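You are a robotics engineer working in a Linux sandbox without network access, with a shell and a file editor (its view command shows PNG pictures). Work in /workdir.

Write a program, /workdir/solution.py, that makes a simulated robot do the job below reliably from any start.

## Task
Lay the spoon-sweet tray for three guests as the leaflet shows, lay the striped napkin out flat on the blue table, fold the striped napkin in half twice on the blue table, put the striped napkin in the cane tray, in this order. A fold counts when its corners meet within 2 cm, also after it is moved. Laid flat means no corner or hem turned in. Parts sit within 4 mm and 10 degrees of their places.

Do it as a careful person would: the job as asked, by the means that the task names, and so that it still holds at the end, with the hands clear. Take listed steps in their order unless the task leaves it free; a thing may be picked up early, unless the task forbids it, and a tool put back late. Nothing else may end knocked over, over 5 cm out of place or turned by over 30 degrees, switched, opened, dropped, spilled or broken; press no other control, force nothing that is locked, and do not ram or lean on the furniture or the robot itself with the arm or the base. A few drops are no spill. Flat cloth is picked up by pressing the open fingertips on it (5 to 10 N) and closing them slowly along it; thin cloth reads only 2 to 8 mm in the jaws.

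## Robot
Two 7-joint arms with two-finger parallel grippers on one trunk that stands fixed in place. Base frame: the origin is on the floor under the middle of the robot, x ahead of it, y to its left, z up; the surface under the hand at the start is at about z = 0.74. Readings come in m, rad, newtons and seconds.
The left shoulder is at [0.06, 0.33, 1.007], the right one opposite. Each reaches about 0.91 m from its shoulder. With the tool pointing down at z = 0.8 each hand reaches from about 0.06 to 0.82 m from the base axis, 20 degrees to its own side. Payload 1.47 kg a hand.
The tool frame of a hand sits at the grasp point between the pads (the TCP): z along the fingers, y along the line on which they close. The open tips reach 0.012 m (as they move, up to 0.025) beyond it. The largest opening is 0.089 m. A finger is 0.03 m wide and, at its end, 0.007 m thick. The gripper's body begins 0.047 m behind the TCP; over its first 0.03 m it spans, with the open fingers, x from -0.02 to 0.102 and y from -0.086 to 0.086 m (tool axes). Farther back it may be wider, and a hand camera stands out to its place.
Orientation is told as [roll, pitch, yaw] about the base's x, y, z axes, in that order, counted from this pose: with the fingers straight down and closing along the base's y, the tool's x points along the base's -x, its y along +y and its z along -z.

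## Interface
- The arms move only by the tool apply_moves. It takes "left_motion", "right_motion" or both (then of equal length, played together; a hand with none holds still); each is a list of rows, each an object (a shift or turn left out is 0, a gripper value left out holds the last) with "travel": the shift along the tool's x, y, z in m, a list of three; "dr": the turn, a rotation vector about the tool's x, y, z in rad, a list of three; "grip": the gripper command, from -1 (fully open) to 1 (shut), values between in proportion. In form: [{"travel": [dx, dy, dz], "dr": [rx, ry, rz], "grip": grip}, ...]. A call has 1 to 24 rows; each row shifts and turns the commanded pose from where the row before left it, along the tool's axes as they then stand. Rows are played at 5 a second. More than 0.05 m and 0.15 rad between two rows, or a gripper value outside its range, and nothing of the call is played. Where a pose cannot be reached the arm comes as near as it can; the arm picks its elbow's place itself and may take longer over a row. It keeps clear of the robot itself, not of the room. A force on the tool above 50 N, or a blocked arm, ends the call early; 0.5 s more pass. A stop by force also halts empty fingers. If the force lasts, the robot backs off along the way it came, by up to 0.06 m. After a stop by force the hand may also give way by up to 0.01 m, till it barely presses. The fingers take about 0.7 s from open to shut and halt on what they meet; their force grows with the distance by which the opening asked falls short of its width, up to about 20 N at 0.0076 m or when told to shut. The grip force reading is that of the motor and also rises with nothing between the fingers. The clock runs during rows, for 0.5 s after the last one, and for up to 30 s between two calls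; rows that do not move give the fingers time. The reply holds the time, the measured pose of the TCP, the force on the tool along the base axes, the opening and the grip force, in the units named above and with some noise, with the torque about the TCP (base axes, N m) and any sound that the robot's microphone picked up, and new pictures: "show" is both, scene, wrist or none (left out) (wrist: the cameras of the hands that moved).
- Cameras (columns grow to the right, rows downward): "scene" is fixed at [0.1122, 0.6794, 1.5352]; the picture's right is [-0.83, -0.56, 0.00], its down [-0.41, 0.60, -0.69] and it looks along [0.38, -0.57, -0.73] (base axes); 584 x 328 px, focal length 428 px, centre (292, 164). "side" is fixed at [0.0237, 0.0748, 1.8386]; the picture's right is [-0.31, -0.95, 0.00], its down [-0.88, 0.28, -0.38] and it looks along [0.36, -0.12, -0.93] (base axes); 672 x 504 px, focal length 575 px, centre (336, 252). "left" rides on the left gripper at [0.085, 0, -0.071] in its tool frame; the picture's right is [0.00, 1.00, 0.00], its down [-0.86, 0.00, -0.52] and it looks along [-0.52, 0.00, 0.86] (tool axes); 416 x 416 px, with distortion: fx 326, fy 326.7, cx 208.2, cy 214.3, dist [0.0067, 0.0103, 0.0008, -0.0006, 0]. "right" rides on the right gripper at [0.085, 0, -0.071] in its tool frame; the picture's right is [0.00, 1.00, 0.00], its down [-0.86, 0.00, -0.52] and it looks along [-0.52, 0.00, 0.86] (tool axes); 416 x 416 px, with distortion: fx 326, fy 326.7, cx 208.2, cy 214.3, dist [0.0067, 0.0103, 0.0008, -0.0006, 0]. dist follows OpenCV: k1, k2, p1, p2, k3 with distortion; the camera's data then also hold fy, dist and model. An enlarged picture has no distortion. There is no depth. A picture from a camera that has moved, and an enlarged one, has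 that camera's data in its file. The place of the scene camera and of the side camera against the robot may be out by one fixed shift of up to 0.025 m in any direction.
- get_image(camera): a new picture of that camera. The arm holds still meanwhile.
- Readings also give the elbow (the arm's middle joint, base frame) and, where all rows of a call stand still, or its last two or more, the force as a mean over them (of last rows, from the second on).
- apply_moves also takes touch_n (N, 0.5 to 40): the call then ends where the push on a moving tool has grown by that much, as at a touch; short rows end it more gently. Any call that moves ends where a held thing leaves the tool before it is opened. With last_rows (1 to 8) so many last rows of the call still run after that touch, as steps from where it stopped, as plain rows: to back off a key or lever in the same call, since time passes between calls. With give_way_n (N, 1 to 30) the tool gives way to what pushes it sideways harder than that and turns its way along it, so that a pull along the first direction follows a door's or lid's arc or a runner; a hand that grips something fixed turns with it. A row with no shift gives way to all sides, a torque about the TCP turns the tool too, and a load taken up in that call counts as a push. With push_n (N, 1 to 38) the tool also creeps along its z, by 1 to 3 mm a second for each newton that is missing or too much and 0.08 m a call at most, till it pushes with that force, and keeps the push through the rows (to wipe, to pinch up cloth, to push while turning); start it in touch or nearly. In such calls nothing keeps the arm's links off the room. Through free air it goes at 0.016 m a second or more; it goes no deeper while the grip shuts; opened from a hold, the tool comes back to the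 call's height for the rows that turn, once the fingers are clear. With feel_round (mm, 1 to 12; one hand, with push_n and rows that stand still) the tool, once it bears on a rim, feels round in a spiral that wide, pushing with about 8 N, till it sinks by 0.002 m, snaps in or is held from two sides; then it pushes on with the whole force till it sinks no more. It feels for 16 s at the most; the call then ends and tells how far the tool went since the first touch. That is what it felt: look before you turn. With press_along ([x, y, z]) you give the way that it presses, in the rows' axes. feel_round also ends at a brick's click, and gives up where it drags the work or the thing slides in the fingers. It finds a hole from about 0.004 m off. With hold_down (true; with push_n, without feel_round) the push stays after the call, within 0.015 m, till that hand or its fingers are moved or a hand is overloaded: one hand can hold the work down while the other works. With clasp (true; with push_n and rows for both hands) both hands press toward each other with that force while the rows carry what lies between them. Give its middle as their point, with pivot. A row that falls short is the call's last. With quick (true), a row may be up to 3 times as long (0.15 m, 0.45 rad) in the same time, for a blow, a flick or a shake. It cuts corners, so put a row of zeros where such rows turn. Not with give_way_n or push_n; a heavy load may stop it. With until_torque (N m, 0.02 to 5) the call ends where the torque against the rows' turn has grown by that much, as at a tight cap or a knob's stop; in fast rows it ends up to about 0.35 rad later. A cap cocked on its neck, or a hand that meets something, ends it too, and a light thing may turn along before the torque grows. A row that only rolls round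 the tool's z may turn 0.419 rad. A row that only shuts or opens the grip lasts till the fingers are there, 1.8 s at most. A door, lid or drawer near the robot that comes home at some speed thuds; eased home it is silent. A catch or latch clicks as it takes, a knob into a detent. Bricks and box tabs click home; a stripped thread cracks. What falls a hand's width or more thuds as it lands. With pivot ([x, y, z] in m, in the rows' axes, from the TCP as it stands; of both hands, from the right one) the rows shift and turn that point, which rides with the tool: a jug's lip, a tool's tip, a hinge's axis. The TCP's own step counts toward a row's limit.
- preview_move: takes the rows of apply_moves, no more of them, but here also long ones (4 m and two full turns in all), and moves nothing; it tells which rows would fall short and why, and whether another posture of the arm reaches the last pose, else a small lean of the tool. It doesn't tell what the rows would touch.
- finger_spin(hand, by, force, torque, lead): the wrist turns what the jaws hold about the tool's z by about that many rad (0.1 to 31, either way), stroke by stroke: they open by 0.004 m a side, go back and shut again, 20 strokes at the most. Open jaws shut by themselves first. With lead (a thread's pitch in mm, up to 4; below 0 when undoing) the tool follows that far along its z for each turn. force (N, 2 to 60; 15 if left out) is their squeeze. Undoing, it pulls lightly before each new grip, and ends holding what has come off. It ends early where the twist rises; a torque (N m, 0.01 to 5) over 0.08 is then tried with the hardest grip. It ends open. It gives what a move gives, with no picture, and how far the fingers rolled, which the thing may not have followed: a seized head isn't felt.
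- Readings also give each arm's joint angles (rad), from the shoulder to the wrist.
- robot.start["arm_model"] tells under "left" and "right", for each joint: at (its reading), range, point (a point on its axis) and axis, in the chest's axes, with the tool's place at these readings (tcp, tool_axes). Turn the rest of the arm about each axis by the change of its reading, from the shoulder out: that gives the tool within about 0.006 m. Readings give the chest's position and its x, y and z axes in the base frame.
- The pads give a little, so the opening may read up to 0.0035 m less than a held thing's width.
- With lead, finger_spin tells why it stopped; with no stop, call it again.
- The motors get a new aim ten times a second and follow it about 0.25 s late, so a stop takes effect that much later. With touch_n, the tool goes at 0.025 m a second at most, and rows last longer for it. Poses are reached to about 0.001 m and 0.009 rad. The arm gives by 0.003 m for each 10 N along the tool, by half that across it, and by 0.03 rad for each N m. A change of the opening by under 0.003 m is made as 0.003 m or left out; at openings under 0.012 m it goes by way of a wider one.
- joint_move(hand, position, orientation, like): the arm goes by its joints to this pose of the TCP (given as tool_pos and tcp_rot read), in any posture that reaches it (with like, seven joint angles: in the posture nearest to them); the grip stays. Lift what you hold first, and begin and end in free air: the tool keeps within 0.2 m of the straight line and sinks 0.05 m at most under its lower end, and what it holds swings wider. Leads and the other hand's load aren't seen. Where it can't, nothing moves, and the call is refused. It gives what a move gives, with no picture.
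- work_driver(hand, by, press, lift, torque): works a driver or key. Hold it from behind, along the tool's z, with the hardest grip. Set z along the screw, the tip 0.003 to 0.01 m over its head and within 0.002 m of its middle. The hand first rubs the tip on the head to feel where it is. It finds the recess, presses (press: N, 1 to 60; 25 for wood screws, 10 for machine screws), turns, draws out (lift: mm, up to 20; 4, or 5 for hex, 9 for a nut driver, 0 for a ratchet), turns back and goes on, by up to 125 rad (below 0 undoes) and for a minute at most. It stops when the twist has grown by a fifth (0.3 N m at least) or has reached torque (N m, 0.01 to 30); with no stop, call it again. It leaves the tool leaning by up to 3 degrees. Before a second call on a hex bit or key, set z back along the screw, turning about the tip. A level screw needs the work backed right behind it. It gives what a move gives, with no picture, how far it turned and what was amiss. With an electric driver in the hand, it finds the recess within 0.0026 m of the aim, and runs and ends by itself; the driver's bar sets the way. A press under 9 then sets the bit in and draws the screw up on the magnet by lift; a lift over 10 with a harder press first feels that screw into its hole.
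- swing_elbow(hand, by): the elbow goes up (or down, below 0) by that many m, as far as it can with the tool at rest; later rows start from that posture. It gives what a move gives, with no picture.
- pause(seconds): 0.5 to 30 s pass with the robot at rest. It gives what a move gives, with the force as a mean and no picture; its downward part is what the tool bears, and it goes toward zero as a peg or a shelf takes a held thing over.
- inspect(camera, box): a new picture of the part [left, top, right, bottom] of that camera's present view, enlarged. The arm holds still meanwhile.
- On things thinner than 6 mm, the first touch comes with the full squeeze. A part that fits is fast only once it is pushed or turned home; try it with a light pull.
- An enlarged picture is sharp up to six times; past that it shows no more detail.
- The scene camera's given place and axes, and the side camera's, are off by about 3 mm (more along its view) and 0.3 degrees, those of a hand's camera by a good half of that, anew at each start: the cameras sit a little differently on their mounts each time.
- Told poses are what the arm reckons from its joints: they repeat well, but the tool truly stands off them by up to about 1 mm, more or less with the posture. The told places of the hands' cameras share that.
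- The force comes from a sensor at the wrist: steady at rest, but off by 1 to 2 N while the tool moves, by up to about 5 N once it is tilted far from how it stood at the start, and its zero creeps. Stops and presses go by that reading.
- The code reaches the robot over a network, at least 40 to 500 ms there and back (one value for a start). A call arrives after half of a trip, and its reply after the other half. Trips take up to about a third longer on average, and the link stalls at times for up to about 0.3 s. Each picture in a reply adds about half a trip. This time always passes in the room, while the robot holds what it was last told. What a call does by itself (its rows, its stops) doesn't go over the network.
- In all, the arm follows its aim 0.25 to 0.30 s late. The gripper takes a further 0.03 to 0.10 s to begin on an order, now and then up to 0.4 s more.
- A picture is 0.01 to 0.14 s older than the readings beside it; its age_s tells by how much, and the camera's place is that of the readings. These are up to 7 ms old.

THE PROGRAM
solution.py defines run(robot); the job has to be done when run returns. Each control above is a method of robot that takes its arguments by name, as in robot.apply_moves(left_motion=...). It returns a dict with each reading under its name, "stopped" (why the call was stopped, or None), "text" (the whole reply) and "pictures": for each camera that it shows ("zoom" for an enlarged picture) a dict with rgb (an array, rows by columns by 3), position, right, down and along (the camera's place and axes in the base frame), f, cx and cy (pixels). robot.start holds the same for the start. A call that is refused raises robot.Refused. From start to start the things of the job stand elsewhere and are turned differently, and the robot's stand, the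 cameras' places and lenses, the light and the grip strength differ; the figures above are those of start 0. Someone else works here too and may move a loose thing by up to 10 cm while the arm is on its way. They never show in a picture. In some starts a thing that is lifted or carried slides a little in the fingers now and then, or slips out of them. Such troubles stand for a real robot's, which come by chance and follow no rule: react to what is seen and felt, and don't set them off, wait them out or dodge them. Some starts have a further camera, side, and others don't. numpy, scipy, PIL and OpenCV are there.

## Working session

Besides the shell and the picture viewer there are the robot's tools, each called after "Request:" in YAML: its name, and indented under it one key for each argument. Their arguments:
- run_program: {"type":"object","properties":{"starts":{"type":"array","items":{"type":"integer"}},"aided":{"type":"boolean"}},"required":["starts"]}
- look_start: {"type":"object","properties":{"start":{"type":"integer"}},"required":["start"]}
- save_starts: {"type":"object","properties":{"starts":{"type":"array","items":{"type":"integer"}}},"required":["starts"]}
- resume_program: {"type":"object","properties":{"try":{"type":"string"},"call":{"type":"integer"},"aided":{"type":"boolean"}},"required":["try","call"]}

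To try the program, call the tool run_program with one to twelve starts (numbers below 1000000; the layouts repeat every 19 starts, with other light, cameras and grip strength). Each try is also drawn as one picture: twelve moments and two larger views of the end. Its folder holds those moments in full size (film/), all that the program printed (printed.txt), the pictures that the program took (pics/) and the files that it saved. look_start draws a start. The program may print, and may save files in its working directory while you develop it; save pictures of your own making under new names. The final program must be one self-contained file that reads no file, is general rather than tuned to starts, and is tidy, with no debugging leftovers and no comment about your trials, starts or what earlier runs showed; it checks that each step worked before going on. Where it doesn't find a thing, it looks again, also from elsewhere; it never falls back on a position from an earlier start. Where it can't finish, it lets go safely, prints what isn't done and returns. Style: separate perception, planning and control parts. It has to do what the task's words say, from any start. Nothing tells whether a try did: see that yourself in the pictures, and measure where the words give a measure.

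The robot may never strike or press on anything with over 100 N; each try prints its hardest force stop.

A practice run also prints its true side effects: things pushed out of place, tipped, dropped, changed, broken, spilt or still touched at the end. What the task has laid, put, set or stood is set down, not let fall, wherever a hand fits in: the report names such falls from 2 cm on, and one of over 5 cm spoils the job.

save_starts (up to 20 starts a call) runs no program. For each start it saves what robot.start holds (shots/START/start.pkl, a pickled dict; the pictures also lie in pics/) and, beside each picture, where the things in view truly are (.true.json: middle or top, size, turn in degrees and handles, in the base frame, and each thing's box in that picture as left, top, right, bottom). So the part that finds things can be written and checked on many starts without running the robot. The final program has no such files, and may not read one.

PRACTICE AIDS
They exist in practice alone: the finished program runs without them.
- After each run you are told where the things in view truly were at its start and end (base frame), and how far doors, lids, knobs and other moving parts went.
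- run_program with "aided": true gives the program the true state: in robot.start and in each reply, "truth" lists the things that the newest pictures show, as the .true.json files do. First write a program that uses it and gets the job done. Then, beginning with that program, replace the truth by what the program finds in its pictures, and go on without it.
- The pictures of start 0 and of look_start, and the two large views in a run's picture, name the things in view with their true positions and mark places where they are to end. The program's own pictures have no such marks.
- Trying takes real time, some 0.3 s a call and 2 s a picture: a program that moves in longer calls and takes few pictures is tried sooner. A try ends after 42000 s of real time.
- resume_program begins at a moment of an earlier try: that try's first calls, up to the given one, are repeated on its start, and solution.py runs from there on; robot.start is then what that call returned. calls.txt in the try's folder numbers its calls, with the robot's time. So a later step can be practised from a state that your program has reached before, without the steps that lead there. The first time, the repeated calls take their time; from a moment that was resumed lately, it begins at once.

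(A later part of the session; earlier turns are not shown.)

```bash
cd /workdir; cat dev/p2_perception.py
```

```text
# ======================================================================================
# Perception
# ======================================================================================

BRIGHTNESS = np.array([1.0, 1.0, 1.0]) / 3
WARMTH = np.array([1.0, 0.0, -1.0])
TABLE_TINT = np.array([-0.27, 0.0, 0.03])


class View:
    """A hand camera's picture in log colours, with the table's colour as zero.
    `tint` stands in for that colour where the picture shows too little of the table."""

    def __init__(self, picture, hand, tool, opening, mount, tint=TABLE_TINT):
        self.picture, self.hand, self.tool = picture, hand, tool
        self.remount(mount)
        rgb = np.log(picture["rgb"].astype(np.float32) + 8)
        self.clear = np.ones(rgb.shape[:2], np.uint8)
        for side in (-1, 1):
            self.hide(tool.p + finger_corners(opening, side) @ tool.R.T)
        teal = rgb[..., 1] - rgb[..., 0]
        blue = (teal > 0.08) & (rgb[..., 2] - rgb[..., 0] > -0.08) & (self.clear > 0)
        if blue.sum() > 2000:
            table = np.median(rgb[blue & (teal > np.percentile(teal[blue], 75) - 0.08)], 0)
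        else:
            table = np.median(rgb[..., 1]) + tint
        self.colour, self.tint = (rgb - table).astype(np.float32), table - table[1]

    def remount(self, mount):
        """Corrects the told camera place by a shift and a turn in the camera's own axes."""
        told = np.array([self.picture[axis] for axis in ("right", "down", "along")]).T
        self.eye = np.array(self.picture["position"]) + told @ mount[:3]
        self.axes = told @ rotation(mount[3:])

    def project(self, points):
        """Pixel columns and rows of points; far outside the picture for points behind the camera."""
        p = self.picture
        local = (np.asarray(points, float) - self.eye) @ self.axes
        depth = np.maximum(local[..., 2], 1e-3)
        x, y = local[..., 0] / depth, local[..., 1] / depth
        k1, k2, p1, p2, _ = p.get("dist", np.zeros(5))
        r2 = np.minimum(x * x + y * y, 1.5)
        gain = 1 + k1 * r2 + k2 * r2 * r2
        x, y = x * gain + 2 * p1 * x * y + p2 * (r2 + 2 * x * x), y * gain + p1 * (r2 + 2 * y * y) + 2 * p2 * x * y
        uv = np.stack([p["cx"] + p["f"] * x, p["cy"] + p.get("fy", p["f"]) * y], -1) - 0.5
        return np.where(local[..., 2:] > 1e-3, np.clip(uv, -5000, 5000), -5000)

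    def hide(self, corners):
        """Marks the part of the picture that a body with these corners covers."""
        corners = corners[(corners - self.eye) @ self.axes[:, 2] > 0.01]
        if len(corners) > 2:
            cv2.fillConvexPoly(self.clear, cv2.convexHull(self.project(corners).round().astype(np.int32)), 0)

    def without(self, things):
        """The same view with all that these things cover hidden."""
        view = copy.copy(self)
        view.clear = self.clear.copy()
        for thing in things:
            view.hide(thing.corners(0.002))
        return view

    def sees(self, points):
        """The share of these points that is in sight."""
        return self.sample(np.reshape(points, (1, -1, 3)))[1].mean()

    def sample(self, points):
        """Colours at a two-dimensional array of points, and where they are in sight."""
        uv = self.project(points).astype(np.float32)
        colour = cv2.remap(self.colour, uv, None, cv2.INTER_LINEAR, borderMode=cv2.BORDER_REPLICATE)
        return colour, cv2.remap(self.clear, uv, None, cv2.INTER_NEAREST) > 0


def finger_corners(opening, side):
    tip = tip_length(opening)
    return np.array([[x, side * (opening / 2 + y), tip - z] for x in (-0.017, 0.017)
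                     for y, z in ((-0.001, -0.002), (0.009, -0.002), (-0.001, 0.045), (0.03, 0.045))])


@dataclass
class Edge:
    """A level edge of a thing, in the thing's frame. `contrast` weighs the colours so that they rise outward.
    An edge that tops a `wall` is sharp only where that wall faces away from the camera."""
    points: np.ndarray
    normals: np.ndarray
    contrast: np.ndarray
    height: float
    wall: bool = False


def rings(circles, contrast, height, count=32):
    normals = heading(np.arange(count) * 2 * np.pi / count).T
    return Edge(np.vstack([np.array([x, y]) + r * normals for x, y, r in circles]),
                np.tile(normals, (len(circles), 1)), np.array(contrast), height)


def frames(centres, half, contrast, height, spacing, wall=False):
    points, normals = [], []
    for centre, axis, side in itertools.product(centres, (0, 1), (-1, 1)):
        normal = side * np.eye(2)[axis]
        count = max(2, round(2 * half[1 - axis] / spacing))
        for along in np.linspace(-1, 1, count + 2)[1:-1] * half[1 - axis]:
            points.append(np.array(centre) + normal * half[axis] + np.eye(2)[1 - axis] * along)
            normals.append(normal)
    return Edge(np.array(points), np.array(normals), np.array(contrast), height, wall)


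@dataclass
class Kind:
    """What one kind of thing looks like, and the room it takes: a box with rounded corners."""
    name: str
    half: tuple
    radius: float
    height: float
    warmth: tuple = (0.0, 0.0)
    least_match: float = 0.5
    period: float = 0.0
    edges: list = field(default_factory=list)


@dataclass(eq=False)
class Thing:
    kind: Kind
    xy: np.ndarray
    yaw: float = 0.0
    lift: float = 0.0
    score: float = 0.0

    def outward(self, points):
        """Points of the thing's frame in the base frame."""
        return self.xy + np.asarray(points) @ turn2(self.yaw).T

    def inward(self, points):
        return (np.asarray(points)[..., :2] - self.xy) @ turn2(self.yaw)

    def gap(self, points):
        """Level distance of points from the thing; below zero inside it."""
        over = np.abs(self.inward(points)) - self.kind.half
        return np.linalg.norm(np.maximum(over, 0), axis=-1) + np.minimum(over.max(-1), 0) - self.kind.radius

    def corners(self, margin=0.0):
        around = heading(np.arange(0.5, 12) * np.pi / 6).T
        outline = self.outward(np.sign(around) * self.kind.half + around * (self.kind.radius + margin))
        return np.vstack([lifted(outline, self.lift + h) for h in (0.0, self.kind.height + margin)])


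CORK_TOP, POCKET_FLOOR, RACK_TOP = 0.016, 0.008, 0.042
POCKETS = {"jar": [(0.1, 0.0359)],
           "glass": [(x, 0.0359) for x in (0.025, -0.04, -0.105)],
           "dish": [(x, -0.0341) for x in (0.025, -0.04, -0.105)]}
POCKET_RADIUS = {"jar": 0.0258, "glass": 0.0211, "dish": 0.0191}
SLOTS = [(-0.024, 0.0), (0.0, 0.0), (0.024, 0.0)]
RACK_AT = np.array([0.0991, -0.0357])
LIGHTER, COOLER = np.array([0.5, 0.5, 0.0]), np.array([-0.7, 0.0, 0.7])

TRAY = Kind("serving tray", (0.145, 0.075), 0.0, 0.022, (0.5, 3.0), 0.3, 2 * np.pi,
            [rings([(*xy, POCKET_RADIUS[name]) for name in POCKETS for xy in POCKETS[name]], LIGHTER, CORK_TOP, count=20),
             frames([(0, 0)], (0.1446, 0.0747), (-0.4, 0.0, 1.0), 0.0208, 0.008, wall=True),
             frames([RACK_AT], (0.0357, 0.0107), (0.0, -1.0, 0.15), RACK_TOP - 0.0004, 0.004),
             frames(RACK_AT + SLOTS, (0.0051, 0.0025), LIGHTER, RACK_TOP, 0.003)])
JAR = Kind("jar", (0, 0), 0.0245, 0.068, (0.7, 3.0), 0.3, 0.0, [rings([(0, 0, 0.0225)], (-0.9, 0.0, 0.1), 0.0675)])
GLASS = Kind("glass", (0, 0), 0.024, 0.075, (-0.25, 0.4), 0.2, 0.0,
             [rings([(0, 0, 0.0218)], -LIGHTER, 0.075), rings([(0, 0, 0.0239)], LIGHTER, 0.075)])
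DISH = Kind("dish", (0, 0), 0.029, 0.032, (0.22, 0.95), 0.4, 0.0, [rings([(0, 0, 0.0263)], (-0.9, -0.3, 0.5), 0.0313)])
BLOCK = Kind("fork block", (0.042, 0.022), 0.0, 0.034, (0.6, 3.0), 0.35, np.pi,
             [frames([(0, 0)], (0.042, 0.022), COOLER, 0.0074, 0.003)])
BASKET = Kind("cane tray", (0.095, 0.095), 0.0, 0.022, (0.35, 3.0), 0.5, np.pi / 2,
              [frames([(0, 0)], (0.095, 0.095), COOLER, 0.022, 0.008, wall=True)])
LEAFLET = Kind("leaflet", (0.1, 0.21), 0.0, 0.0, (0.25, 3.0), 0.25, 2 * np.pi,
               [Edge(np.array([(-0.1, y) for y in np.linspace(-0.205, 0.205, 60)]), np.tile((-1.0, 0.0), (60, 1)),
                     np.array([-0.2, -0.4, -0.4]), 0.002)])
RACK = Kind("rack", (0.036, 0.0105), 0.0, RACK_TOP, period=np.pi,
            edges=[frames([(0, 0)], (0.0357, 0.0107), (0.0, -1.0, 0.15), RACK_TOP - 0.0004, 0.004),
                   frames(SLOTS, (0.0051, 0.0025), LIGHTER, RACK_TOP, 0.003)])
POCKET = {name: Kind("pocket", (0, 0), radius, CORK_TOP, edges=[rings([(0, 0, radius)], LIGHTER, CORK_TOP)])
          for name, radius in POCKET_RADIUS.items()}
FORK = Kind("fork", (0.0, 0.004), 0.0055, 0.104)
FORK_FOOT_IN_BLOCK, FORK_FOOT_IN_RACK, TINES_REACH = 0.008, 0.016, 0.0036
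PART_COUNTS = ((JAR, 1), (DISH, 3), (GLASS, 3))


class Grid:
    """Square cells over a part of the table; rows run along x."""

    def __init__(self, low, high, cell):
        self.low, self.cell = np.array(low, float), cell
        self.shape = tuple(np.ceil((np.array(high) - low) / cell).astype(int))
        self.xy = self.low + np.moveaxis(np.indices(self.shape), 0, -1) * cell

    @staticmethod
    def around(xy, reach, cell):
        return Grid(np.array(xy) - reach, np.array(xy) + reach, cell)

    def read(self, layer, points):
        index = np.clip(np.round((np.asarray(points)[..., :2] - self.low) / self.cell).astype(int), 0, np.array(self.shape) - 1)
        return layer[index[..., 0], index[..., 1]]


def edge_field(views, grid, edge):
    """The direction of an edge's colour step at each cell, as the mean over the views that see the cell."""
    total, count = np.zeros(grid.shape + (2,), np.float32), np.zeros(grid.shape, np.float32)
    for view in views:
        colour, seen = view.sample(lifted(grid.xy, edge.height))
        shade = (colour @ edge.contrast).astype(np.float32)
        step = np.stack([cv2.Sobel(shade, -1, 0, 1), cv2.Sobel(shade, -1, 1, 0)], -1) / 4
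        seen = cv2.erode(seen.astype(np.uint8), None)
        total += step * (seen / np.sqrt((step ** 2).sum(-1) + 0.12 ** 2))[..., None]
        count += seen
    return total / np.maximum(count, 1)[..., None]


def colour_field(views, grid, height, test):
    """At each cell, the share of the views seeing it in which its colour passes a test."""
    total, count = np.zeros(grid.shape, np.float32), np.zeros(grid.shape, np.float32)
    for view in views:
        colour, seen = view.sample(lifted(grid.xy, height))
        total += seen * test(colour)
        count += seen
    return total / np.maximum(count, 1)


def gather(layer, offsets, weights, cell):
    """At each cell, the weighted mean of a layer at these offsets from it."""
    cells = np.round(offsets / cell).astype(int)
    middle = np.abs(cells).max()
    kernel = np.zeros((2 * middle + 1,) * 2, np.float32)
    np.add.at(kernel, tuple(cells.T + middle), weights / len(cells))
    return cv2.filter2D(layer, -1, kernel, borderType=cv2.BORDER_CONSTANT)


def find(views, kind, grid, table, count=1, yaws=None, taken=()):
    """The places on the table, best first, where a kind's edges and colour match and no `taken` thing stands."""
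    edges = kind.edges[:2]
    if yaws is None:
        yaws = np.arange(0, max(kind.period, 1e-6), 1.5 * grid.cell / (np.hypot(*kind.half) + kind.radius))
    fields = [edge_field(views, grid, edge) for edge in edges]
    top = colour_field(views, grid, kind.height, lambda c: (c @ WARMTH > kind.warmth[0]) & (c @ WARMTH < kind.warmth[1]))
    spots = np.mgrid[-1:1:7j, -1:1:7j].reshape(2, -1).T * (0.7 * np.array(kind.half) + 0.55 * kind.radius)
    best, best_yaw = np.zeros(grid.shape), np.zeros(grid.shape)
    for yaw in yaws:
        turn = turn2(yaw)
        score = sum(gather(steps[..., axis], edge.points @ turn.T, edge.normals @ turn[axis], grid.cell)
                    for edge, steps in zip(edges, fields) for axis in (0, 1)) / len(edges)
        score *= gather(top, spots @ turn.T, 1.0, grid.cell)
        best_yaw[score > best] = yaw
        best = np.maximum(best, score)
    if table:
        best[table.gap(grid.xy) > 0.005] = 0
    found = []
    while len(found) < count:
        for thing in (*taken, *found[-1:]):
            best[thing.gap(grid.xy) < 0.7 * (min(kind.half) + kind.radius)] = 0
        cell = np.unravel_index(best.argmax(), grid.shape)
        if best[cell] < kind.least_match:
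            break
        found.append(fit(views, Thing(kind, grid.xy[cell], best_yaw[cell])))
        found[-1].match = best[cell]
    return found


def sight_edges(view, thing, reach):
    """Looks for the thing's edges within reach of where they should be.
    Gives the model's points, normals and heights, the rays on which they were found, and how many are in sight."""
    offsets = np.linspace(-reach, reach, 33)
    pixel = dist(view.eye, lifted(thing.xy, thing.lift + thing.kind.height)) / view.picture["f"]
    blur = max(0.6 * pixel / (offsets[1] - offsets[0]), 0.7)
    columns, in_sight = [], 0
    for edge in thing.kind.edges:
        points, normals = thing.outward(edge.points), edge.normals @ turn2(thing.yaw).T
        line = lifted(points[:, None] + offsets[:, None] * normals[:, None], thing.lift + edge.height)
        colour, seen = view.sample(line)
        seen = seen.all(1) & ~(edge.wall & (((view.eye[:2] - points) * normals).sum(1) > 0))
        step = ndimage.gaussian_filter1d(colour @ edge.contrast, blur, axis=1, order=1, mode="nearest")
        peak, rows = step.argmax(1), np.arange(len(points))
        good = seen & (peak > 0) & (peak < len(offsets) - 1) & (step[rows, peak] * blur > 0.015)
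        rays = (line[rows, peak] - view.eye) @ view.axes
        columns.append([a[good] for a in (edge.points, edge.normals, np.full(len(points), edge.height), rays)])
        in_sight += seen.sum()
    return [np.concatenate(parts) for parts in zip(*columns)], in_sight


def misfit(view, sighting, thing):
    """How far the sighted edges lie outside the thing's, in pixels."""
    points, normals, heights, rays = sighting
    rays = rays @ view.axes.T
    rays = rays * ((TABLE_Z + thing.lift + heights - view.eye[2]) / rays[:, 2])[:, None]
    off = ((thing.inward(view.eye + rays) - points) * normals).sum(1)
    return off * view.picture["f"] / np.linalg.norm(rays, axis=1)


FREE, UNTURNED = (20, 20, 2), (300, 300, 1000)
MOUNT_TRUST = (400, 400, 400, 200, 200, 200)


def fit(views, guess, reaches=(0.006, 0.003, 0.002), trust=FREE, mount=None):
    """Moves a thing onto its edges in the views; its score is the share of the edge points in sight that agree.
    `trust` weighs the guess's x, y and yaw. With `mount`, the camera's correction is fitted too, in place."""
    def placed(x):
        return Thing(guess.kind, guess.xy + x[:2], guess.yaw + x[2] * (guess.kind.period > 0), guess.lift)

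    def residuals(x):
        if mount is not None:
            mount[:] = x[3:]
            for view in views:
                view.remount(mount)
        return np.concatenate([misfit(view, s, placed(x)) for view, (s, _) in zip(views, sightings)] + [x * prior])

    x = np.concatenate([np.zeros(3), [] if mount is None else mount])
    prior = np.array(trust + MOUNT_TRUST)[:len(x)]
    for reach in reaches:
        sightings = [sight_edges(view, placed(x), reach) for view in views]
        x = optimize.least_squares(residuals, x, loss="cauchy", f_scale=max(0.6, 200 * reach), x_scale=1 / prior).x
    thing = placed(x)
    agreeing = (np.abs(residuals(x)[:-len(x)]) < 1.5).sum()
    thing.score = agreeing / max(sum(n for _, n in sightings), min(40, 0.4 * sum(len(e.points) for e in guess.kind.edges)))
    return thing


def fork_foot(view, foot):
    """Where the foot of a held fork is in the tool's frame, from the streak that its tines make against the table.
    None if there is no such streak, or anything else behind it."""
    grid = Grid((-0.012, -0.008), (0.014, 0.008), 0.0002)
    colour, _ = view.sample(view.tool.p + np.dstack([grid.xy, np.full(grid.shape, foot[2])]) @ view.tool.R.T)
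    odd = ndimage.gaussian_filter(np.linalg.norm(colour - np.median(colour, 1, keepdims=True), axis=-1), 1.5)
    ridge, behind = odd[:, 20:-20].max(1), max(odd[:, :12].max(), odd[:, -12:].max(), odd[-10:].max())
    if behind > 0.17 or ridge[:10].max() < behind + 0.03:
        return None
    faint = np.flatnonzero(ridge > max(behind + 0.02, 0.08))[-1]
    end = np.flatnonzero(ridge > 0.5 * ridge[max(faint - 15, 0):faint + 1].max())[-1]
    return np.array([grid.xy[end, 0, 0] - TINES_REACH, grid.xy[0, odd[max(end - 15, 0):end + 1].sum(0).argmax(), 1], foot[2]])


def box_round(points):
    """The smallest rectangle round points of the table."""
    centre, size, angle = cv2.minAreaRect(points.astype(np.float32))
    return Thing(Kind("box", np.array(size) / 2, 0.0, 0.0), np.array(centre), np.radians(angle))


def is_table(colour):
    return (np.abs(colour @ WARMTH) < 0.22) & (np.abs(colour @ [-0.5, 1.0, -0.5]) < 0.12)


def find_table(views, grid):
    """The table top, as the box around the largest patch of its colour."""
    blue = ndimage.binary_opening(colour_field(views, grid, 0.0, is_table) > 0.7, iterations=3)
    labels, _ = ndimage.label(blue)
    return box_round(grid.xy[labels == np.argmax(np.bincount(labels[blue]))])


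class Scene:
    """What is known about the things on the table."""
    AREA, BACK = ((0.12, -0.74), (1.0, 0.82)), ((0.55, -0.45), (1.2, 0.6))

    def __init__(self):
        self.table = self.tray = self.block = self.basket = self.leaflet = self.napkin = None
        self.loose, self.seated = [], []
        self.forks_in_block, self.forks_in_rack = list(SLOTS), []

    def seat(self, kind, place):
        return Thing(kind, self.tray.outward(place), self.tray.yaw, POCKET_FLOOR)

    def rack(self):
        return Thing(RACK, self.tray.outward(RACK_AT), self.tray.yaw)

    def block_fork(self, slot):
        return Thing(FORK, self.block.outward(slot), self.block.yaw, FORK_FOOT_IN_BLOCK)

    def rack_fork(self, slot):
        return Thing(FORK, self.tray.outward(RACK_AT + slot), self.tray.yaw, FORK_FOOT_IN_RACK)

    def standing(self):
        """The things that stand on the table itself."""
        return [thing for thing in (self.tray, self.basket, self.leaflet, self.block, *self.loose) if thing]

    def upright(self):
        """The parts that can hide something of the tray or the fork block."""
        return (self.loose + [self.seat(*seat) for seat in self.seated]
                + [self.block_fork(slot) for slot in self.forks_in_block if self.block]
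                + [self.rack_fork(slot) for slot in self.forks_in_rack])

    def solids(self):
        """All that a hand has to keep clear of."""
        solids = self.upright() + [thing for thing in (self.tray, self.block, self.basket) if thing]
        if self.tray:
            solids.append(self.rack())
        if self.leaflet:
            solids += [Thing(Kind("leaflet", (0.1 - 0.015 * step, 0.215), 0.0, 0.046 * (step + 1)),
                             self.leaflet.outward((0.015 * step, 0)), self.leaflet.yaw) for step in range(6)]
        return solids

    def survey(self, views):
        """Finds all things anew in views from high up. Tells whether nothing is missing."""
        def best(kind, cell, count=1, yaws=None):
            return find(views, kind, Grid(*self.AREA, cell), self.table, count, yaws, self.standing())

        self.table = find_table(views, Grid(*self.AREA, 0.004))
        known, self.loose = (self.tray, self.basket, self.leaflet, self.block), []
        self.tray = self.block = self.basket = self.leaflet = None
        near = None if known[0] is None else known[0].yaw + np.arange(-1, 1, 0.03)
        self.tray = (best(TRAY, 0.003, yaws=near) or known[:1])[0]
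        self.basket = (best(BASKET, 0.003) or known[1:2])[0]
        self.leaflet = (find(views, LEAFLET, Grid(*self.BACK, 0.004), None, 1, np.arange(-0.8, 0.8, 0.025), self.standing())
                        or known[2:3])[0]
        near = None if known[3] is None else known[3].yaw + np.arange(-1.5, 1.5, 0.06)
        self.block = (best(BLOCK, 0.002, yaws=near) or known[3:])[0]
        for kind, count in PART_COUNTS:
            self.loose += best(kind, 0.0015, count - sum(seat[0] is kind for seat in self.seated))
        cloth = Cloth(views, Grid(*self.AREA, 0.002), self)
        self.napkin = cloth.centre if cloth.found else self.napkin
        return all((self.tray, self.basket, self.block, cloth.found)) and len(self.loose) + len(self.seated) == 7

    def refresh(self, view, thing, held=(), least_shift=0.0):
        """Brings a thing up to date from a close view, also if it was moved. Tells whether it was found.
        From a view that is too poor for fine work, shifts under `least_shift` are not believed."""
        views = [view.without([other for other in (*self.upright(), *held) if other is not thing])]
        found = fit(views, thing, (0.009, 0.004, 0.002))
        if found.score < 0.7:
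            yaws = thing.yaw + np.arange(-0.8, 0.8, 0.03) if thing.kind.period else None
            grid = Grid.around(thing.xy, 0.15 + np.hypot(*thing.kind.half), 0.003 if thing.kind.half[0] > 0.05 else 0.0015)
            others = [other for other in self.standing() if other is not thing]
            found = max([found, *find(views, thing.kind, grid, self.table, 1, yaws, others)], key=lambda t: t.score)
        note('   refresh', thing.kind.name, found.xy, found.xy - thing.xy, found.yaw - thing.yaw, found.score)
        thing.score = found.score
        if found.score >= 0.5 and dist(found.xy, thing.xy) >= least_shift:
            thing.xy, thing.yaw = found.xy, found.yaw
        return found.score >= 0.5

    def align_tray(self, view, landmark, held):
        """Shifts the tray by what a view shows of one of its pockets or its rack. Tells whether that was seen."""
        found = fit([view.without([*self.upright(), held])], landmark, (0.006, 0.003, 0.0015), UNTURNED)
        note('   align', (found.xy - landmark.xy) * 1000, found.score)
        if found.score >= 0.65:
            self.tray.xy = self.tray.xy + found.xy - landmark.xy
        return found.score >= 0.65
```

```bash
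cd /workdir; cat dev/t6.py dev/cl.py dev/t36.py dev/t10.py dev/lib.py
```

```text
import sys,time; sys.path.insert(0,'/workdir/dev')
from t5 import *
Line.__repr__ = lambda s: 'Line(%.3f %.3f y%.2f s%.3f h%.3f)' % (*s.middle, s.yaw, s.span, s.height)
class Sq(Cloth):
    def __init__(s,site,half):
        s.grid=Grid.around(site.xy,0.3,0.001); s.mask=(np.abs(site.inward(s.grid.xy))<half).all(-1); s.centre=site.xy; s.red=s.mask*0.0
        s.outline=s.grid.xy[s.mask&~ndimage.binary_erosion(s.mask)]; s.inside=(ndimage.distance_transform_edt(s.mask)-ndimage.distance_transform_edt(~s.mask))*0.001
L=pickle.load(open('/workdir/dev/layouts.pk','rb'))
def scene(n):
    S=Scene(); o=L[n]
    def th(k,kind): t=o[k]; return Thing(kind,np.array((t.get('centre') or t.get('top'))[:2]),np.radians(t['yaw']))
    S.table=th('blue table',Kind('table',np.array(o['blue table']['size'][:2])/2,0,0)); S.tray=th('serving tray',TRAY); S.basket=th('cane tray',BASKET); S.block=th('fork block',BLOCK)
    S.leaflet=th('leaflet',LEAFLET); S.leaflet.yaw=wrap(S.leaflet.yaw+(np.pi/2 if o['leaflet']['size'][0]>0.3 else 0),np.pi)
    S.seated=[(k,p) for k in (JAR,GLASS,DISH) for p in POCKETS[k.name]]; S.forks_in_block=[]; S.forks_in_rack=list(SLOTS); return S
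# compact cloth log: cl.py 'run*'
import sys,glob,re
for d in sorted(glob.glob('/workdir/runs/'+sys.argv[1]),key=lambda s:int(s.split('start')[-1])):
    out=[]; on=False; opt={}
    for l in open(d+'/log.txt'):
        w=l.split()
        if l.startswith('TRAY DONE'): on=True
        if l.startswith('TROUBLE'): out.append('!'+l[8:50].strip())
        if not on: continue
        if l.startswith('OPT'): opt=dict(x.split('=') for x in w[1:])
        if l.startswith('SNAP view'):
            s=float(w[4]); m=re.search(r'box \[ ?(\d+) +(\d+)\] d (-?\d+)(?: T ([\d.]+) \[(.*?)\])?',l); D=sorted(map(int,m[5].split(','))) if m[5] else [0]*6
            x='d'+m[3] if s>0.85 else 'e%d[%s,%s]d%s'%(D[1],m[1],m[2],m[3]) if D[1]<50 and D[2]>220 else 'E%d[%s,%s]d%s'%(D[5],m[1],m[2],m[3]) if D[5]<90 else ''
            out.append('| #%s %d%s'%(w[2],round(s*100),x))
        elif l.startswith('WIPE'): out.append('WIPE%s'%opt.get('wipe',''))
        elif l.startswith('FLIP'): out.append('FLIP')
        elif l.startswith('TUG'): out.append('HI' if re.search(r'h0\.3',l) else 'tug')
        elif l.startswith('FOLD'): out.append('FOLD(%s)'%'/'.join('%.0f'%(1000*float(opt[k])) for k in ('lag','sag','run') if k in opt))
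        elif l.startswith('STOW'): out.append('STOW')
        elif l.startswith('PINCH'):
            m=re.search(r'opening=([\d.]+), push=(\d+), cover=([\d.]+), inset=([\d.]+), turn=([\d.]+)',l)
            k={('0.038','6'):'',('0.038','3'):'L',('0.038','4'):'A',('0.05','10'):'F',('0.044','3'):'I',('0.038','5'):'',('0.038','8'):'',('0.05','7'):'F',('0.06','8'):''}.get((m[1],m[2]),'%s/%s:'%(m[1][3:],m[2]))
            out.append(k+'/'.join(x[1:] for x in w[1:3] if x[0] in 'lr'))
        elif l.startswith('SETBACK'): out.append('x'+w[-2][:4]+w[-1][:4])
        elif l.startswith('ALL'): out.append('DONE')
        elif l.startswith('TRACE'): out.append('t:'+w[1])
        elif l.startswith('Traceback'): out.append('CRASH')
    print(d.split('start')[-1],' '.join(out)); print()
import sys; sys.path.insert(0,'/workdir/dev')
from t32 import *
S=Scene(); S.table=Thing(Kind('t',(3,3),0,0),np.zeros(2),0); S.solids=lambda:[]
R=[]
for d in sorted(glob.glob('/workdir/runs/036*')):
    for l in open(d+'/log.txt'):
        if l.startswith('SNAP view'): n=int(l.split()[2]); c=None
        if l.startswith('CLOSE'):
            if c is None:
                v0=load(f'{d}/c{n:03d}.pkl'); t=[t for t in v0.truth if t['name']=='striped napkin'][0]; C=np.array(t['own_corners']); c=Cloth([v0],Grid.around(t['centre'][:2],0.26,0.001),S); Fr=c.frame()
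            w=l.split(); v=load(f'{d}/c{int(w[1]):03d}.pkl'); xy=np.array(w[2:4],float); f=Fr[np.linalg.norm(Fr-xy,axis=1).argmin()]; p=C[np.linalg.norm(C[:,:2]-f,axis=1).argmin()]
            g=Grid.around(f,0.06,0.001); col,seen=v.sample(lifted(g.xy,0.001)); m=ndimage.binary_opening(is_cloth(col)&seen,iterations=2)
            if not m.any(): continue
            o=unit(f-Fr.mean(0)); dep=-((g.xy[m]-f)@o).max(); top=-((c.outline-f)@o).max()
            R.append((1000*dist(f,p[:2]),1000*(p[2]-.74),1000*top,1000*dep))
R=np.array(R); print(len(R))
for lo,hi in ((0,3),(3,6),(6,9),(9,13),(13,40)):
    for a,b in ((0,6),(6,12),(12,99)):
        r=R[(R[:,1]>=lo)&(R[:,1]<hi)&(R[:,0]>=a)&(R[:,0]<b)]
        if len(r): print('z',lo,hi,'off',a,b,len(r),'top',np.percentile(r[:,2],(10,50,90)).round(),'close',np.percentile(r[:,3],(10,50,90)).round())
# top views of given pictures: t10.py cols size run:n,n ...
import sys; sys.path.insert(0,'/workdir/dev')
from t5 import *
cols,size=int(sys.argv[1]),int(sys.argv[2]); T=[]
for a in sys.argv[3:]:
    pat,ns=a.split(':'); d=glob.glob(f'/workdir/runs/{pat}')[0]
    for n in ns.split(','):
        v=load(f'{d}/c{int(n):03d}.pkl'); t=[t for t in v.truth if t['name']=='striped napkin'][0]; C=np.array(t['own_corners'])
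        W=0.18 if t["lies_open"]>0.36 else 0.115; g=Grid.around(t["centre"][:2],W,2*W/size)
        o=cv2.remap(v.picture['rgb'],v.project(lifted(g.xy,0.001)).astype(np.float32),None,cv2.INTER_CUBIC)[size-1::-1,size-1::-1].copy()
        for i,p in enumerate(C):
            q=size-1-(p[:2]-g.low)/g.cell; q=(int(round(q[1])),int(round(q[0]))); cv2.circle(o,q,2,(0,255,0),1); cv2.putText(o,'%d:%d'%(i,round((p[2]-.74)*1000)),(q[0]+4-34*(i>1),q[1]-3+15*(i%2)),0,0.36,(0,0,255),1)
        cv2.putText(o,'%s#%s T%.2f'%(d[-3:],n,t['lies_open']),(3,13),0,0.4,(255,255,255),1); T.append(o)
montage(T,cols)
import glob,pickle,sys,os
_src=''.join(open(f).read() for f in sorted(glob.glob('/workdir/dev/p[0-9]*.py'),key=lambda f:f.replace('_','0')))
def note(*a): print(*a)
exec(compile(_src,'src','exec'))
np.set_printoptions(precision=4,suppress=True,linewidth=200)
def load(f,mount=np.zeros(6)):
    p=pickle.load(open(f,'rb')); h=p['camera']
    class R: start=p['readings']
    A=Arms(R); v=View(p,h,A.pose(h),A.opening(h),mount); v.file=f; v.truth=p['truth']; return v
def views(d,mount=np.zeros(6)): return [load(f,mount) for f in sorted(glob.glob(f'/workdir/runs/{d}/c*.pkl'))]
def known(V,name):
    o={}
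    for v in V:
        for t in v.truth or []:
            if t['name']==name and 'centre' in t: o[tuple(t['centre'])]=t
    return list(o.values())
def montage(T,cols,out='/workdir/v/a.png'):
    T=list(T)
    while len(T)%cols: T.append(T[0]*0)
    cv2.imwrite(out,np.vstack([np.hstack(T[i:i+cols]) for i in range(0,len(T),cols)])[...,::-1])
def plane(v,o,a,b,ha,hb,res,step=0.01,grid=0.3):
    S,T=np.meshgrid(np.arange(-ha,ha,res),np.arange(hb,-hb,-res))
    uv=v.project(np.array(o)+S[...,None]*np.array(a)+T[...,None]*np.array(b)).astype(np.float32)
    im=cv2.remap(v.picture['rgb'],uv,None,cv2.INTER_CUBIC); ov=im.copy()
    for k in range(-40,41):
        u=int(round((k*step+ha)/res)); w=int(round((hb-k*step)/res)); col=(255,0,0) if k==0 else (255,255,0) if k%5==0 else (255,255,255)
        cv2.line(ov,(u,0),(u,5000),col,1); cv2.line(ov,(0,w),(5000,w),col,1)
    return cv2.addWeighted(im,1-grid,ov,grid,0)
def overlay(v,things,scale=1.0,label=''):
    im=v.picture['rgb'].copy(); im[v.clear==0]=(im[v.clear==0]*0.6+(0,0,60)).astype(np.uint8); im=cv2.resize(im,None,fx=scale,fy=scale,interpolation=cv2.INTER_CUBIC if scale>=1 else cv2.INTER_AREA)
    for t in things:
        (pts,nrm,h,rays),n=sight_edges(v,t,0.002); r=misfit(v,(pts,nrm,h,rays),t)
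        for e in t.kind.edges:
            P=t.outward(e.points); N=e.normals@turn2(t.yaw).T; H=t.lift+e.height
            for u in v.project(lifted(P,H)): cv2.circle(im,tuple(((u+0.5)*scale).astype(int).tolist()),1,(255,0,0),-1)
        for u,a in zip(v.project(lifted(t.outward(pts),h+t.lift)),r): cv2.circle(im,tuple(((u+0.5)*scale).astype(int).tolist()),1,(0,255,0) if abs(a)<1.5 else (255,255,0),-1)
    cv2.putText(im,v.file.split('/')[-1][:-4]+' '+label,(4,14),0,0.45,(255,255,0),1)
    return im
def refreshes(d,pat='*'):
    out=[]
    for f in sorted(glob.glob(f'/workdir/runs/{d}/f[0-9]*_{pat}.pk')):
        r=pickle.load(open(f,'rb')); v=load(f'/workdir/runs/{d}/c{r["n"]:03d}.pkl'); v.eye,v.axes=r['eye'],r['axes']
        m=copy.copy(v); m.clear=np.unpackbits(r['clear'])[:416*416].reshape(416,416); r['v'],r['m']=v,m; r['chain']=v.picture['chain']; out.append(r)
    return out
KINDS={k.name:k for k in (TRAY,JAR,GLASS,DISH,BLOCK,BASKET)}
```

```bash
cd /workdir; python3 dev/cl.py '036*' | grep -v '^$' | cut -c1-330; cat dev/t35.py
```

```text
220 | #51 37 tug 4.2 | #65 46 1.9/7.6 | #83 85 1.9/2.7 | #102 90d4 1.9/1.9 | #119 89d9 1.9/3.0 | #138 91d3 1.9/6.1 | #158 89d10 1.9/3.0 | #177 92d4 1.9/3.0 | #196 92d3 1.9/3.0 | #215 92d3 1.9/5.3 | #237 93d3 1.9/3.0 | #256 92d3 1.9/7.6 | #273 90d6 1.9/4.9 | #295 93d3 1.9/8.0 | #312 88d7 1.9/1.9 | #331 91d6 1.9/6.5 | #351 88d7 1.
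221 | #52 34 tug 3.2 | #66 45 1.9/1.9 | #83 87d45 1.9/1.9 | #101 103d9 WIPE5/1.7 | #120 102d8 WIPE5/1.7 | #128 102d8 WIPE5/1 | #136 102d9 WIPE5/1.7 | #144 103d8 FOLD() 37/7:2.6/1.9 | #163 53e7[142,280]d5 L1.9/2.6 | #182 56 A1.9/1.9 | #199 95d40 1.9/1.9 | #216 105d6 WIPE5/1 | #234 105d5 FOLD() 37/7:2.6/1.9 | #254 54e4[143,281]d6 
222 | #51 33 tug 2.7 | #65 34 tug L3.2 | #79 34 A2.7/2.7 | #102 56 4.0/4.4 | #124 69 9.7/4.8 | #147 74 L2.1/3.6 | #169 84 tug 0.0 xmissit | #189 70 L2.3/5.3 | #211 65 A2.3/2.3 | #231 89d18 2.1/8.4 | #250 92d6 2.3/8.0 | #273 94d6 2.1/2.3 | #295 95d5 2.1/9.7 | #314 97d5 2.1/2.1 | #333 100d4 2.1/3.6 | #355 100d4 2.1/2.3 | #377 99d4
223 | #51 36 tug 2.8 | #67 42 2.4/3.6 | #88 46 L3.6/2.4 | #111 44 A4.4/6.0 | #134 43 HI 2.4 | #146 44 I1.6/8.0 | #163 79 2.0/2.4 | #183 101d11 WIPE10/1 | #202 101d9 2.4/2.0 | #222 103d10 WIPE5/1.7 | #241 103d5 WIPE5/1 | #249 103d4 WIPE5/1 | #257 103d5 FOLD() 37/7:2.4/2.4 | #275 54e15[143,282]d7 FOLD() 4/12:4.0/4.0 | #294 28E23[1
224 | #51 33 tug 2.0 | #62 43 2.0/3.2 | #83 79 2.0/7.2 | #106 92d10 2.0/4.0 | #126 103d4 WIPE5/2.6 | #142 102d5 WIPE10/1.7 | #150 103d5 WIPE5/1 | #158 103d5 WIPE10/2.6 | #166 104d5 WIPE10/1.7 | #174 103d5 FOLD() 37/7:2.4/2.0 | #193 54e13[141,285]d4 L2.4/2.4 | #213 103d3 WIPE5/2.6 | #229 103d2 WIPE10/1 | #237 104d3 WIPE5/2.6 | #2
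225 | #52 34 tug 2.4 | #66 45 2.0/2.4 | #86 57 2.0/2.4 | #107 83 2.4/2.0 | #128 100d10 2.4/2.4 | #150 103d8 WIPE10/1.7 | #169 104d5 WIPE10/1 | #177 104d5 FOLD() 37/7:2.0/2.0 | #193 54e20[143,283]d6 FOLD() 4/12:4.4/3.2 | #211 31E57[152,172]d25 tug L2.8 | #225 39 2.4/2.0 | #245 54 2.0/2.0 | #267 88d27 3.6/2.0 | #287 88d24 7.2/2.0 
226 | #50 33 tug 2.9 | #61 30 HI L3.2 | #73 45 tug 8.5 | #84 38 tug L0.0 xmissit | #94 39 HI A2.0 | #106 69 1.6/2.0 t:short t:short | #124 77 2.0/2.0 | #143 99d10 2.0/2.0 | #160 104d7 FOLD() 37/7:2.0/2.0 | #185 53e6[140,280]d3 L2.3/3.6 t:short t:short t:short t:short | #205 48e5[135,284]d6 A2.0/3.6 | #226 92d6 5.6/2.0 t:short t:
227 | #51 33 tug 2.9 | #65 34 tug L2.9 | #79 33 A3.5/4.1 | #100 47 5.5/3.5 | #122 43 tug L3.2 | #136 43 HI A3.5 | #152 33 HI 3.2 | #167 33 I1.7/6.7 | #185 71 2.0/5.5 | #208 94d31 2.3/2.0 | #231 96d25 2.0/2.3 | #253 97d26 2.0/2.3 | #276 97d24 2.3/2.3 | #298 98d24 2.3/2.3 | #320 97d25 2.0/2.0 | #339 99d24 2.0/2.0 | #358 97d25 2.3/
228 | #50 35 tug 3.6 | #64 44 2.5/4.5 | #84 83 2.0/8.4 | #101 88d6 2.0/7.6 | #118 89d8 2.0/1.7 | #135 86d7 2.0/4.8 | #155 90d9 2.0/4.5 | #175 89d9 2.0/2.8 | #192 89d10 2.5/8.4 | #213 86d3 2.5/3.9 | #233 90d8 2.0/2.8 | #253 91d4 2.5/4.5 | #273 91d8 2.5/2.0 | #293 91d8 3.1/4.5 | #313 90d9 2.8/4.5 | #333 91d11 2.0/3.9 | #353 90d11 
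229 | #52 33 tug 5.5 | #66 35 tug L5.5 | #82 31 A3.2/10.5 | #99 61 3.2/7.5 | #119 76 2.5/2.0 | #136 92d5 2.0/2.0 | #153 98d22 8.8/2.0 | #170 99d9 4.0/2.0 | #190 98d20 8.0/2.5 | #210 102d20 WIPE10/1.7 | #228 102d19 WIPE5/1.7 | #236 102d19 WIPE5/1 | #244 102d19 WIPE10/1.7 | #252 102d2 FOLD() 37/7:2.0/2.0 | #268 52e13[140,284]d6 L4
230 | #52 34 tug 2.4 | #63 34 tug L2.9 | #77 34 A2.4/4.3 | #98 69 7.7/2.4 | #118 94d23 1.9/1.9 | #138 102d8 WIPE10/1 | #156 102d4 WIPE10/1 | #164 103d5 WIPE5/1.7 | #172 103d6 WIPE5/1 | #180 103d5 FOLD() 37/7:1.9/1.9 | #196 46e8[140,286]d12 L1.9/4.8 | #216 53 8.4/5.5 | #236 49 L1.9/11.3 | #253 41 A8.4/4.3 | #271 41 HI 9.1 | #283 
231 | #52 33 tug 4.5 | #66 46 6.7/5.1 | #88 63 1.9/1.9 | #108 100d11 WIPE10/1.7 | #126 101d10 WIPE5/1.7 | #134 101d11 WIPE10/1 | #142 101d11 WIPE5/2.6 | #150 102d7 WIPE10/1 | #158 103d8 WIPE5/1.7 | #166 102d8 WIPE5/1 | #174 102d7 WIPE10/2.6 | #182 103d7 FOLD() 37/7:1.9/1.9 | #197 54e11[143,284]d6 L2.4/3.5 | #214 52e12[138,285]d4
# layout maps with site, best free circle
import sys; sys.path.insert(0,'/workdir/dev')
from t6 import *
T=[]; k=200
px=lambda p:np.int32(np.c_[(0.75-np.atleast_2d(p)[:,1])*k,(1.05-np.atleast_2d(p)[:,0])*k])
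for n in range(19):
    S=scene(n); im=np.full((200,300,3),255,np.uint8); others=[s for s in S.solids() if s is not S.basket]
    for t,c in ((S.table,(180,220,255)),(S.tray,(140,90,30)),(S.block,(200,150,0)),(S.basket,(220,220,100)),(S.leaflet,(90,90,90))): cv2.fillPoly(im,[px(t.corners()[:,:2])],c)
    site=plan_site(S.table,others); s2=plan_site(S.table,[o for o in others if o is not S.block])
    cv2.polylines(im,[px(site.corners()[:,:2])],True,(255,0,0)); cv2.polylines(im,[px(s2.corners()[:,:2])],True,(0,160,0))
    g=Grid((0.3,-0.55),(0.7,0.2),0.005); free=np.min([-S.table.gap(g.xy)+0.01]+[o.gap(g.xy) for o in others],0); m=np.minimum(free,0.195)-0.01*np.linalg.norm(g.xy-site.xy,axis=-1); c=g.xy[np.unravel_index(m.argmax(),m.shape)]
    cv2.circle(im,tuple(map(int,px(c)[0])),int(0.19*k),(0,0,255))
    for h in HANDS: cv2.circle(im,tuple(map(int,px(SHOULDER[h][:2])[0])),4,(0,0,0),-1)
    cv2.putText(im,'%d r%.2f'%(n,m.max()),(120,195),0,0.45,(0,0,0),1); T.append(im)
montage(T,5)
```

```bash
cd /workdir; OMP_NUM_THREADS=1 python3 dev/t35.py; grep -n '#[0-9]* t[0-9]' runs/036_start220/log.txt | awk 'NR%12==0' | head -12 | cut -c1-110; grep SITE runs/036_start220/log.txt; head -3 runs/036_start220/calls.txt; sed -n '100,104p' runs/036_start220/calls.txt | cut -c1-150
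```

```text
19:  #19 t30/26 raise_elbow<survey R P(0.3726 -0.4474 h0.3711 y2.78 l0.34,-0.13) F[0.1,0.0,0.1] w0.0889 g0 rig
51:  #41 t93/174 travel<slide_basket<persist R P(0.3601 -0.6386 h0.0804 y3.33 l0.00,-0.00) F[0.1,0.3,-0.2] w0.
70:  #56 t126/243 work_jaws<pinch_up<spread R P(0.3581 -0.1864 h0.0262 y2.54 l0.01,-0.00) F[0.6,0.3,5.9] w0.00
87:  #70 t155/314 touch_down<work_jaws<pinch_up L P(0.4047 -0.1758 h0.0259 y2.38 l0.00,-0.00) F[0.4,-0.9,1.0] 
101:  #82 t187/426 travel<view R P(0.4053 -0.2930 h0.3624 y3.25 l0.34,0.04) F[0.4,0.3,-0.2] w0.0889 g0
121:  #96 t221/531 touch_down<work_jaws<undo_pinches R P(0.3921 -0.4399 h0.0266 y2.07 l0.01,-0.00) F[0.3,0.1,0
138:  #110 t261/606 trace<spread L P(0.2134 -0.2782 h0.2630 y2.08 l-0.01,0.00) F[1.0,-0.8,-0.3] w0.0019 g21 R 
157:  #124 t298/684 come_over<pinch_up<spread L P(0.2646 -0.2455 h0.0419 y2.05 l-0.00,-0.00) F[0.8,-0.5,-0.4] 
171:  #136 t328/785 travel<park<take_turn L P(0.2512 0.6197 h0.3623 y4.10 l-0.00,0.00) F[1.0,-0.9,-0.3] w0.038
190:  #150 t360/846 stretch<spread L P(0.2101 -0.2734 h0.2626 y2.07 l-0.00,0.00) F[1.5,-2.3,-0.4] w0.0019 g21 
209:  #164 t397/916 touch_down<work_jaws<pinch_up L P(0.2611 -0.2528 h0.0257 y2.06 l0.00,0.00) F[0.9,-0.9,0.4]
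223:  #176 t429/1012 travel<view R P(0.4064 -0.2932 h0.3627 y3.25 l0.34,0.04) F[-0.3,0.0,0.0] w0.0889 g0
SITE [ 0.416 -0.292] 0.5
1 1.3 s apply_moves
2 6.9 s apply_moves
3 8.6 s apply_moves
100 232.8 s apply_moves
101 236.9 s apply_moves
102 237.2 s get_image
103 242.1 s apply_moves
104 247.5 s apply_moves
```

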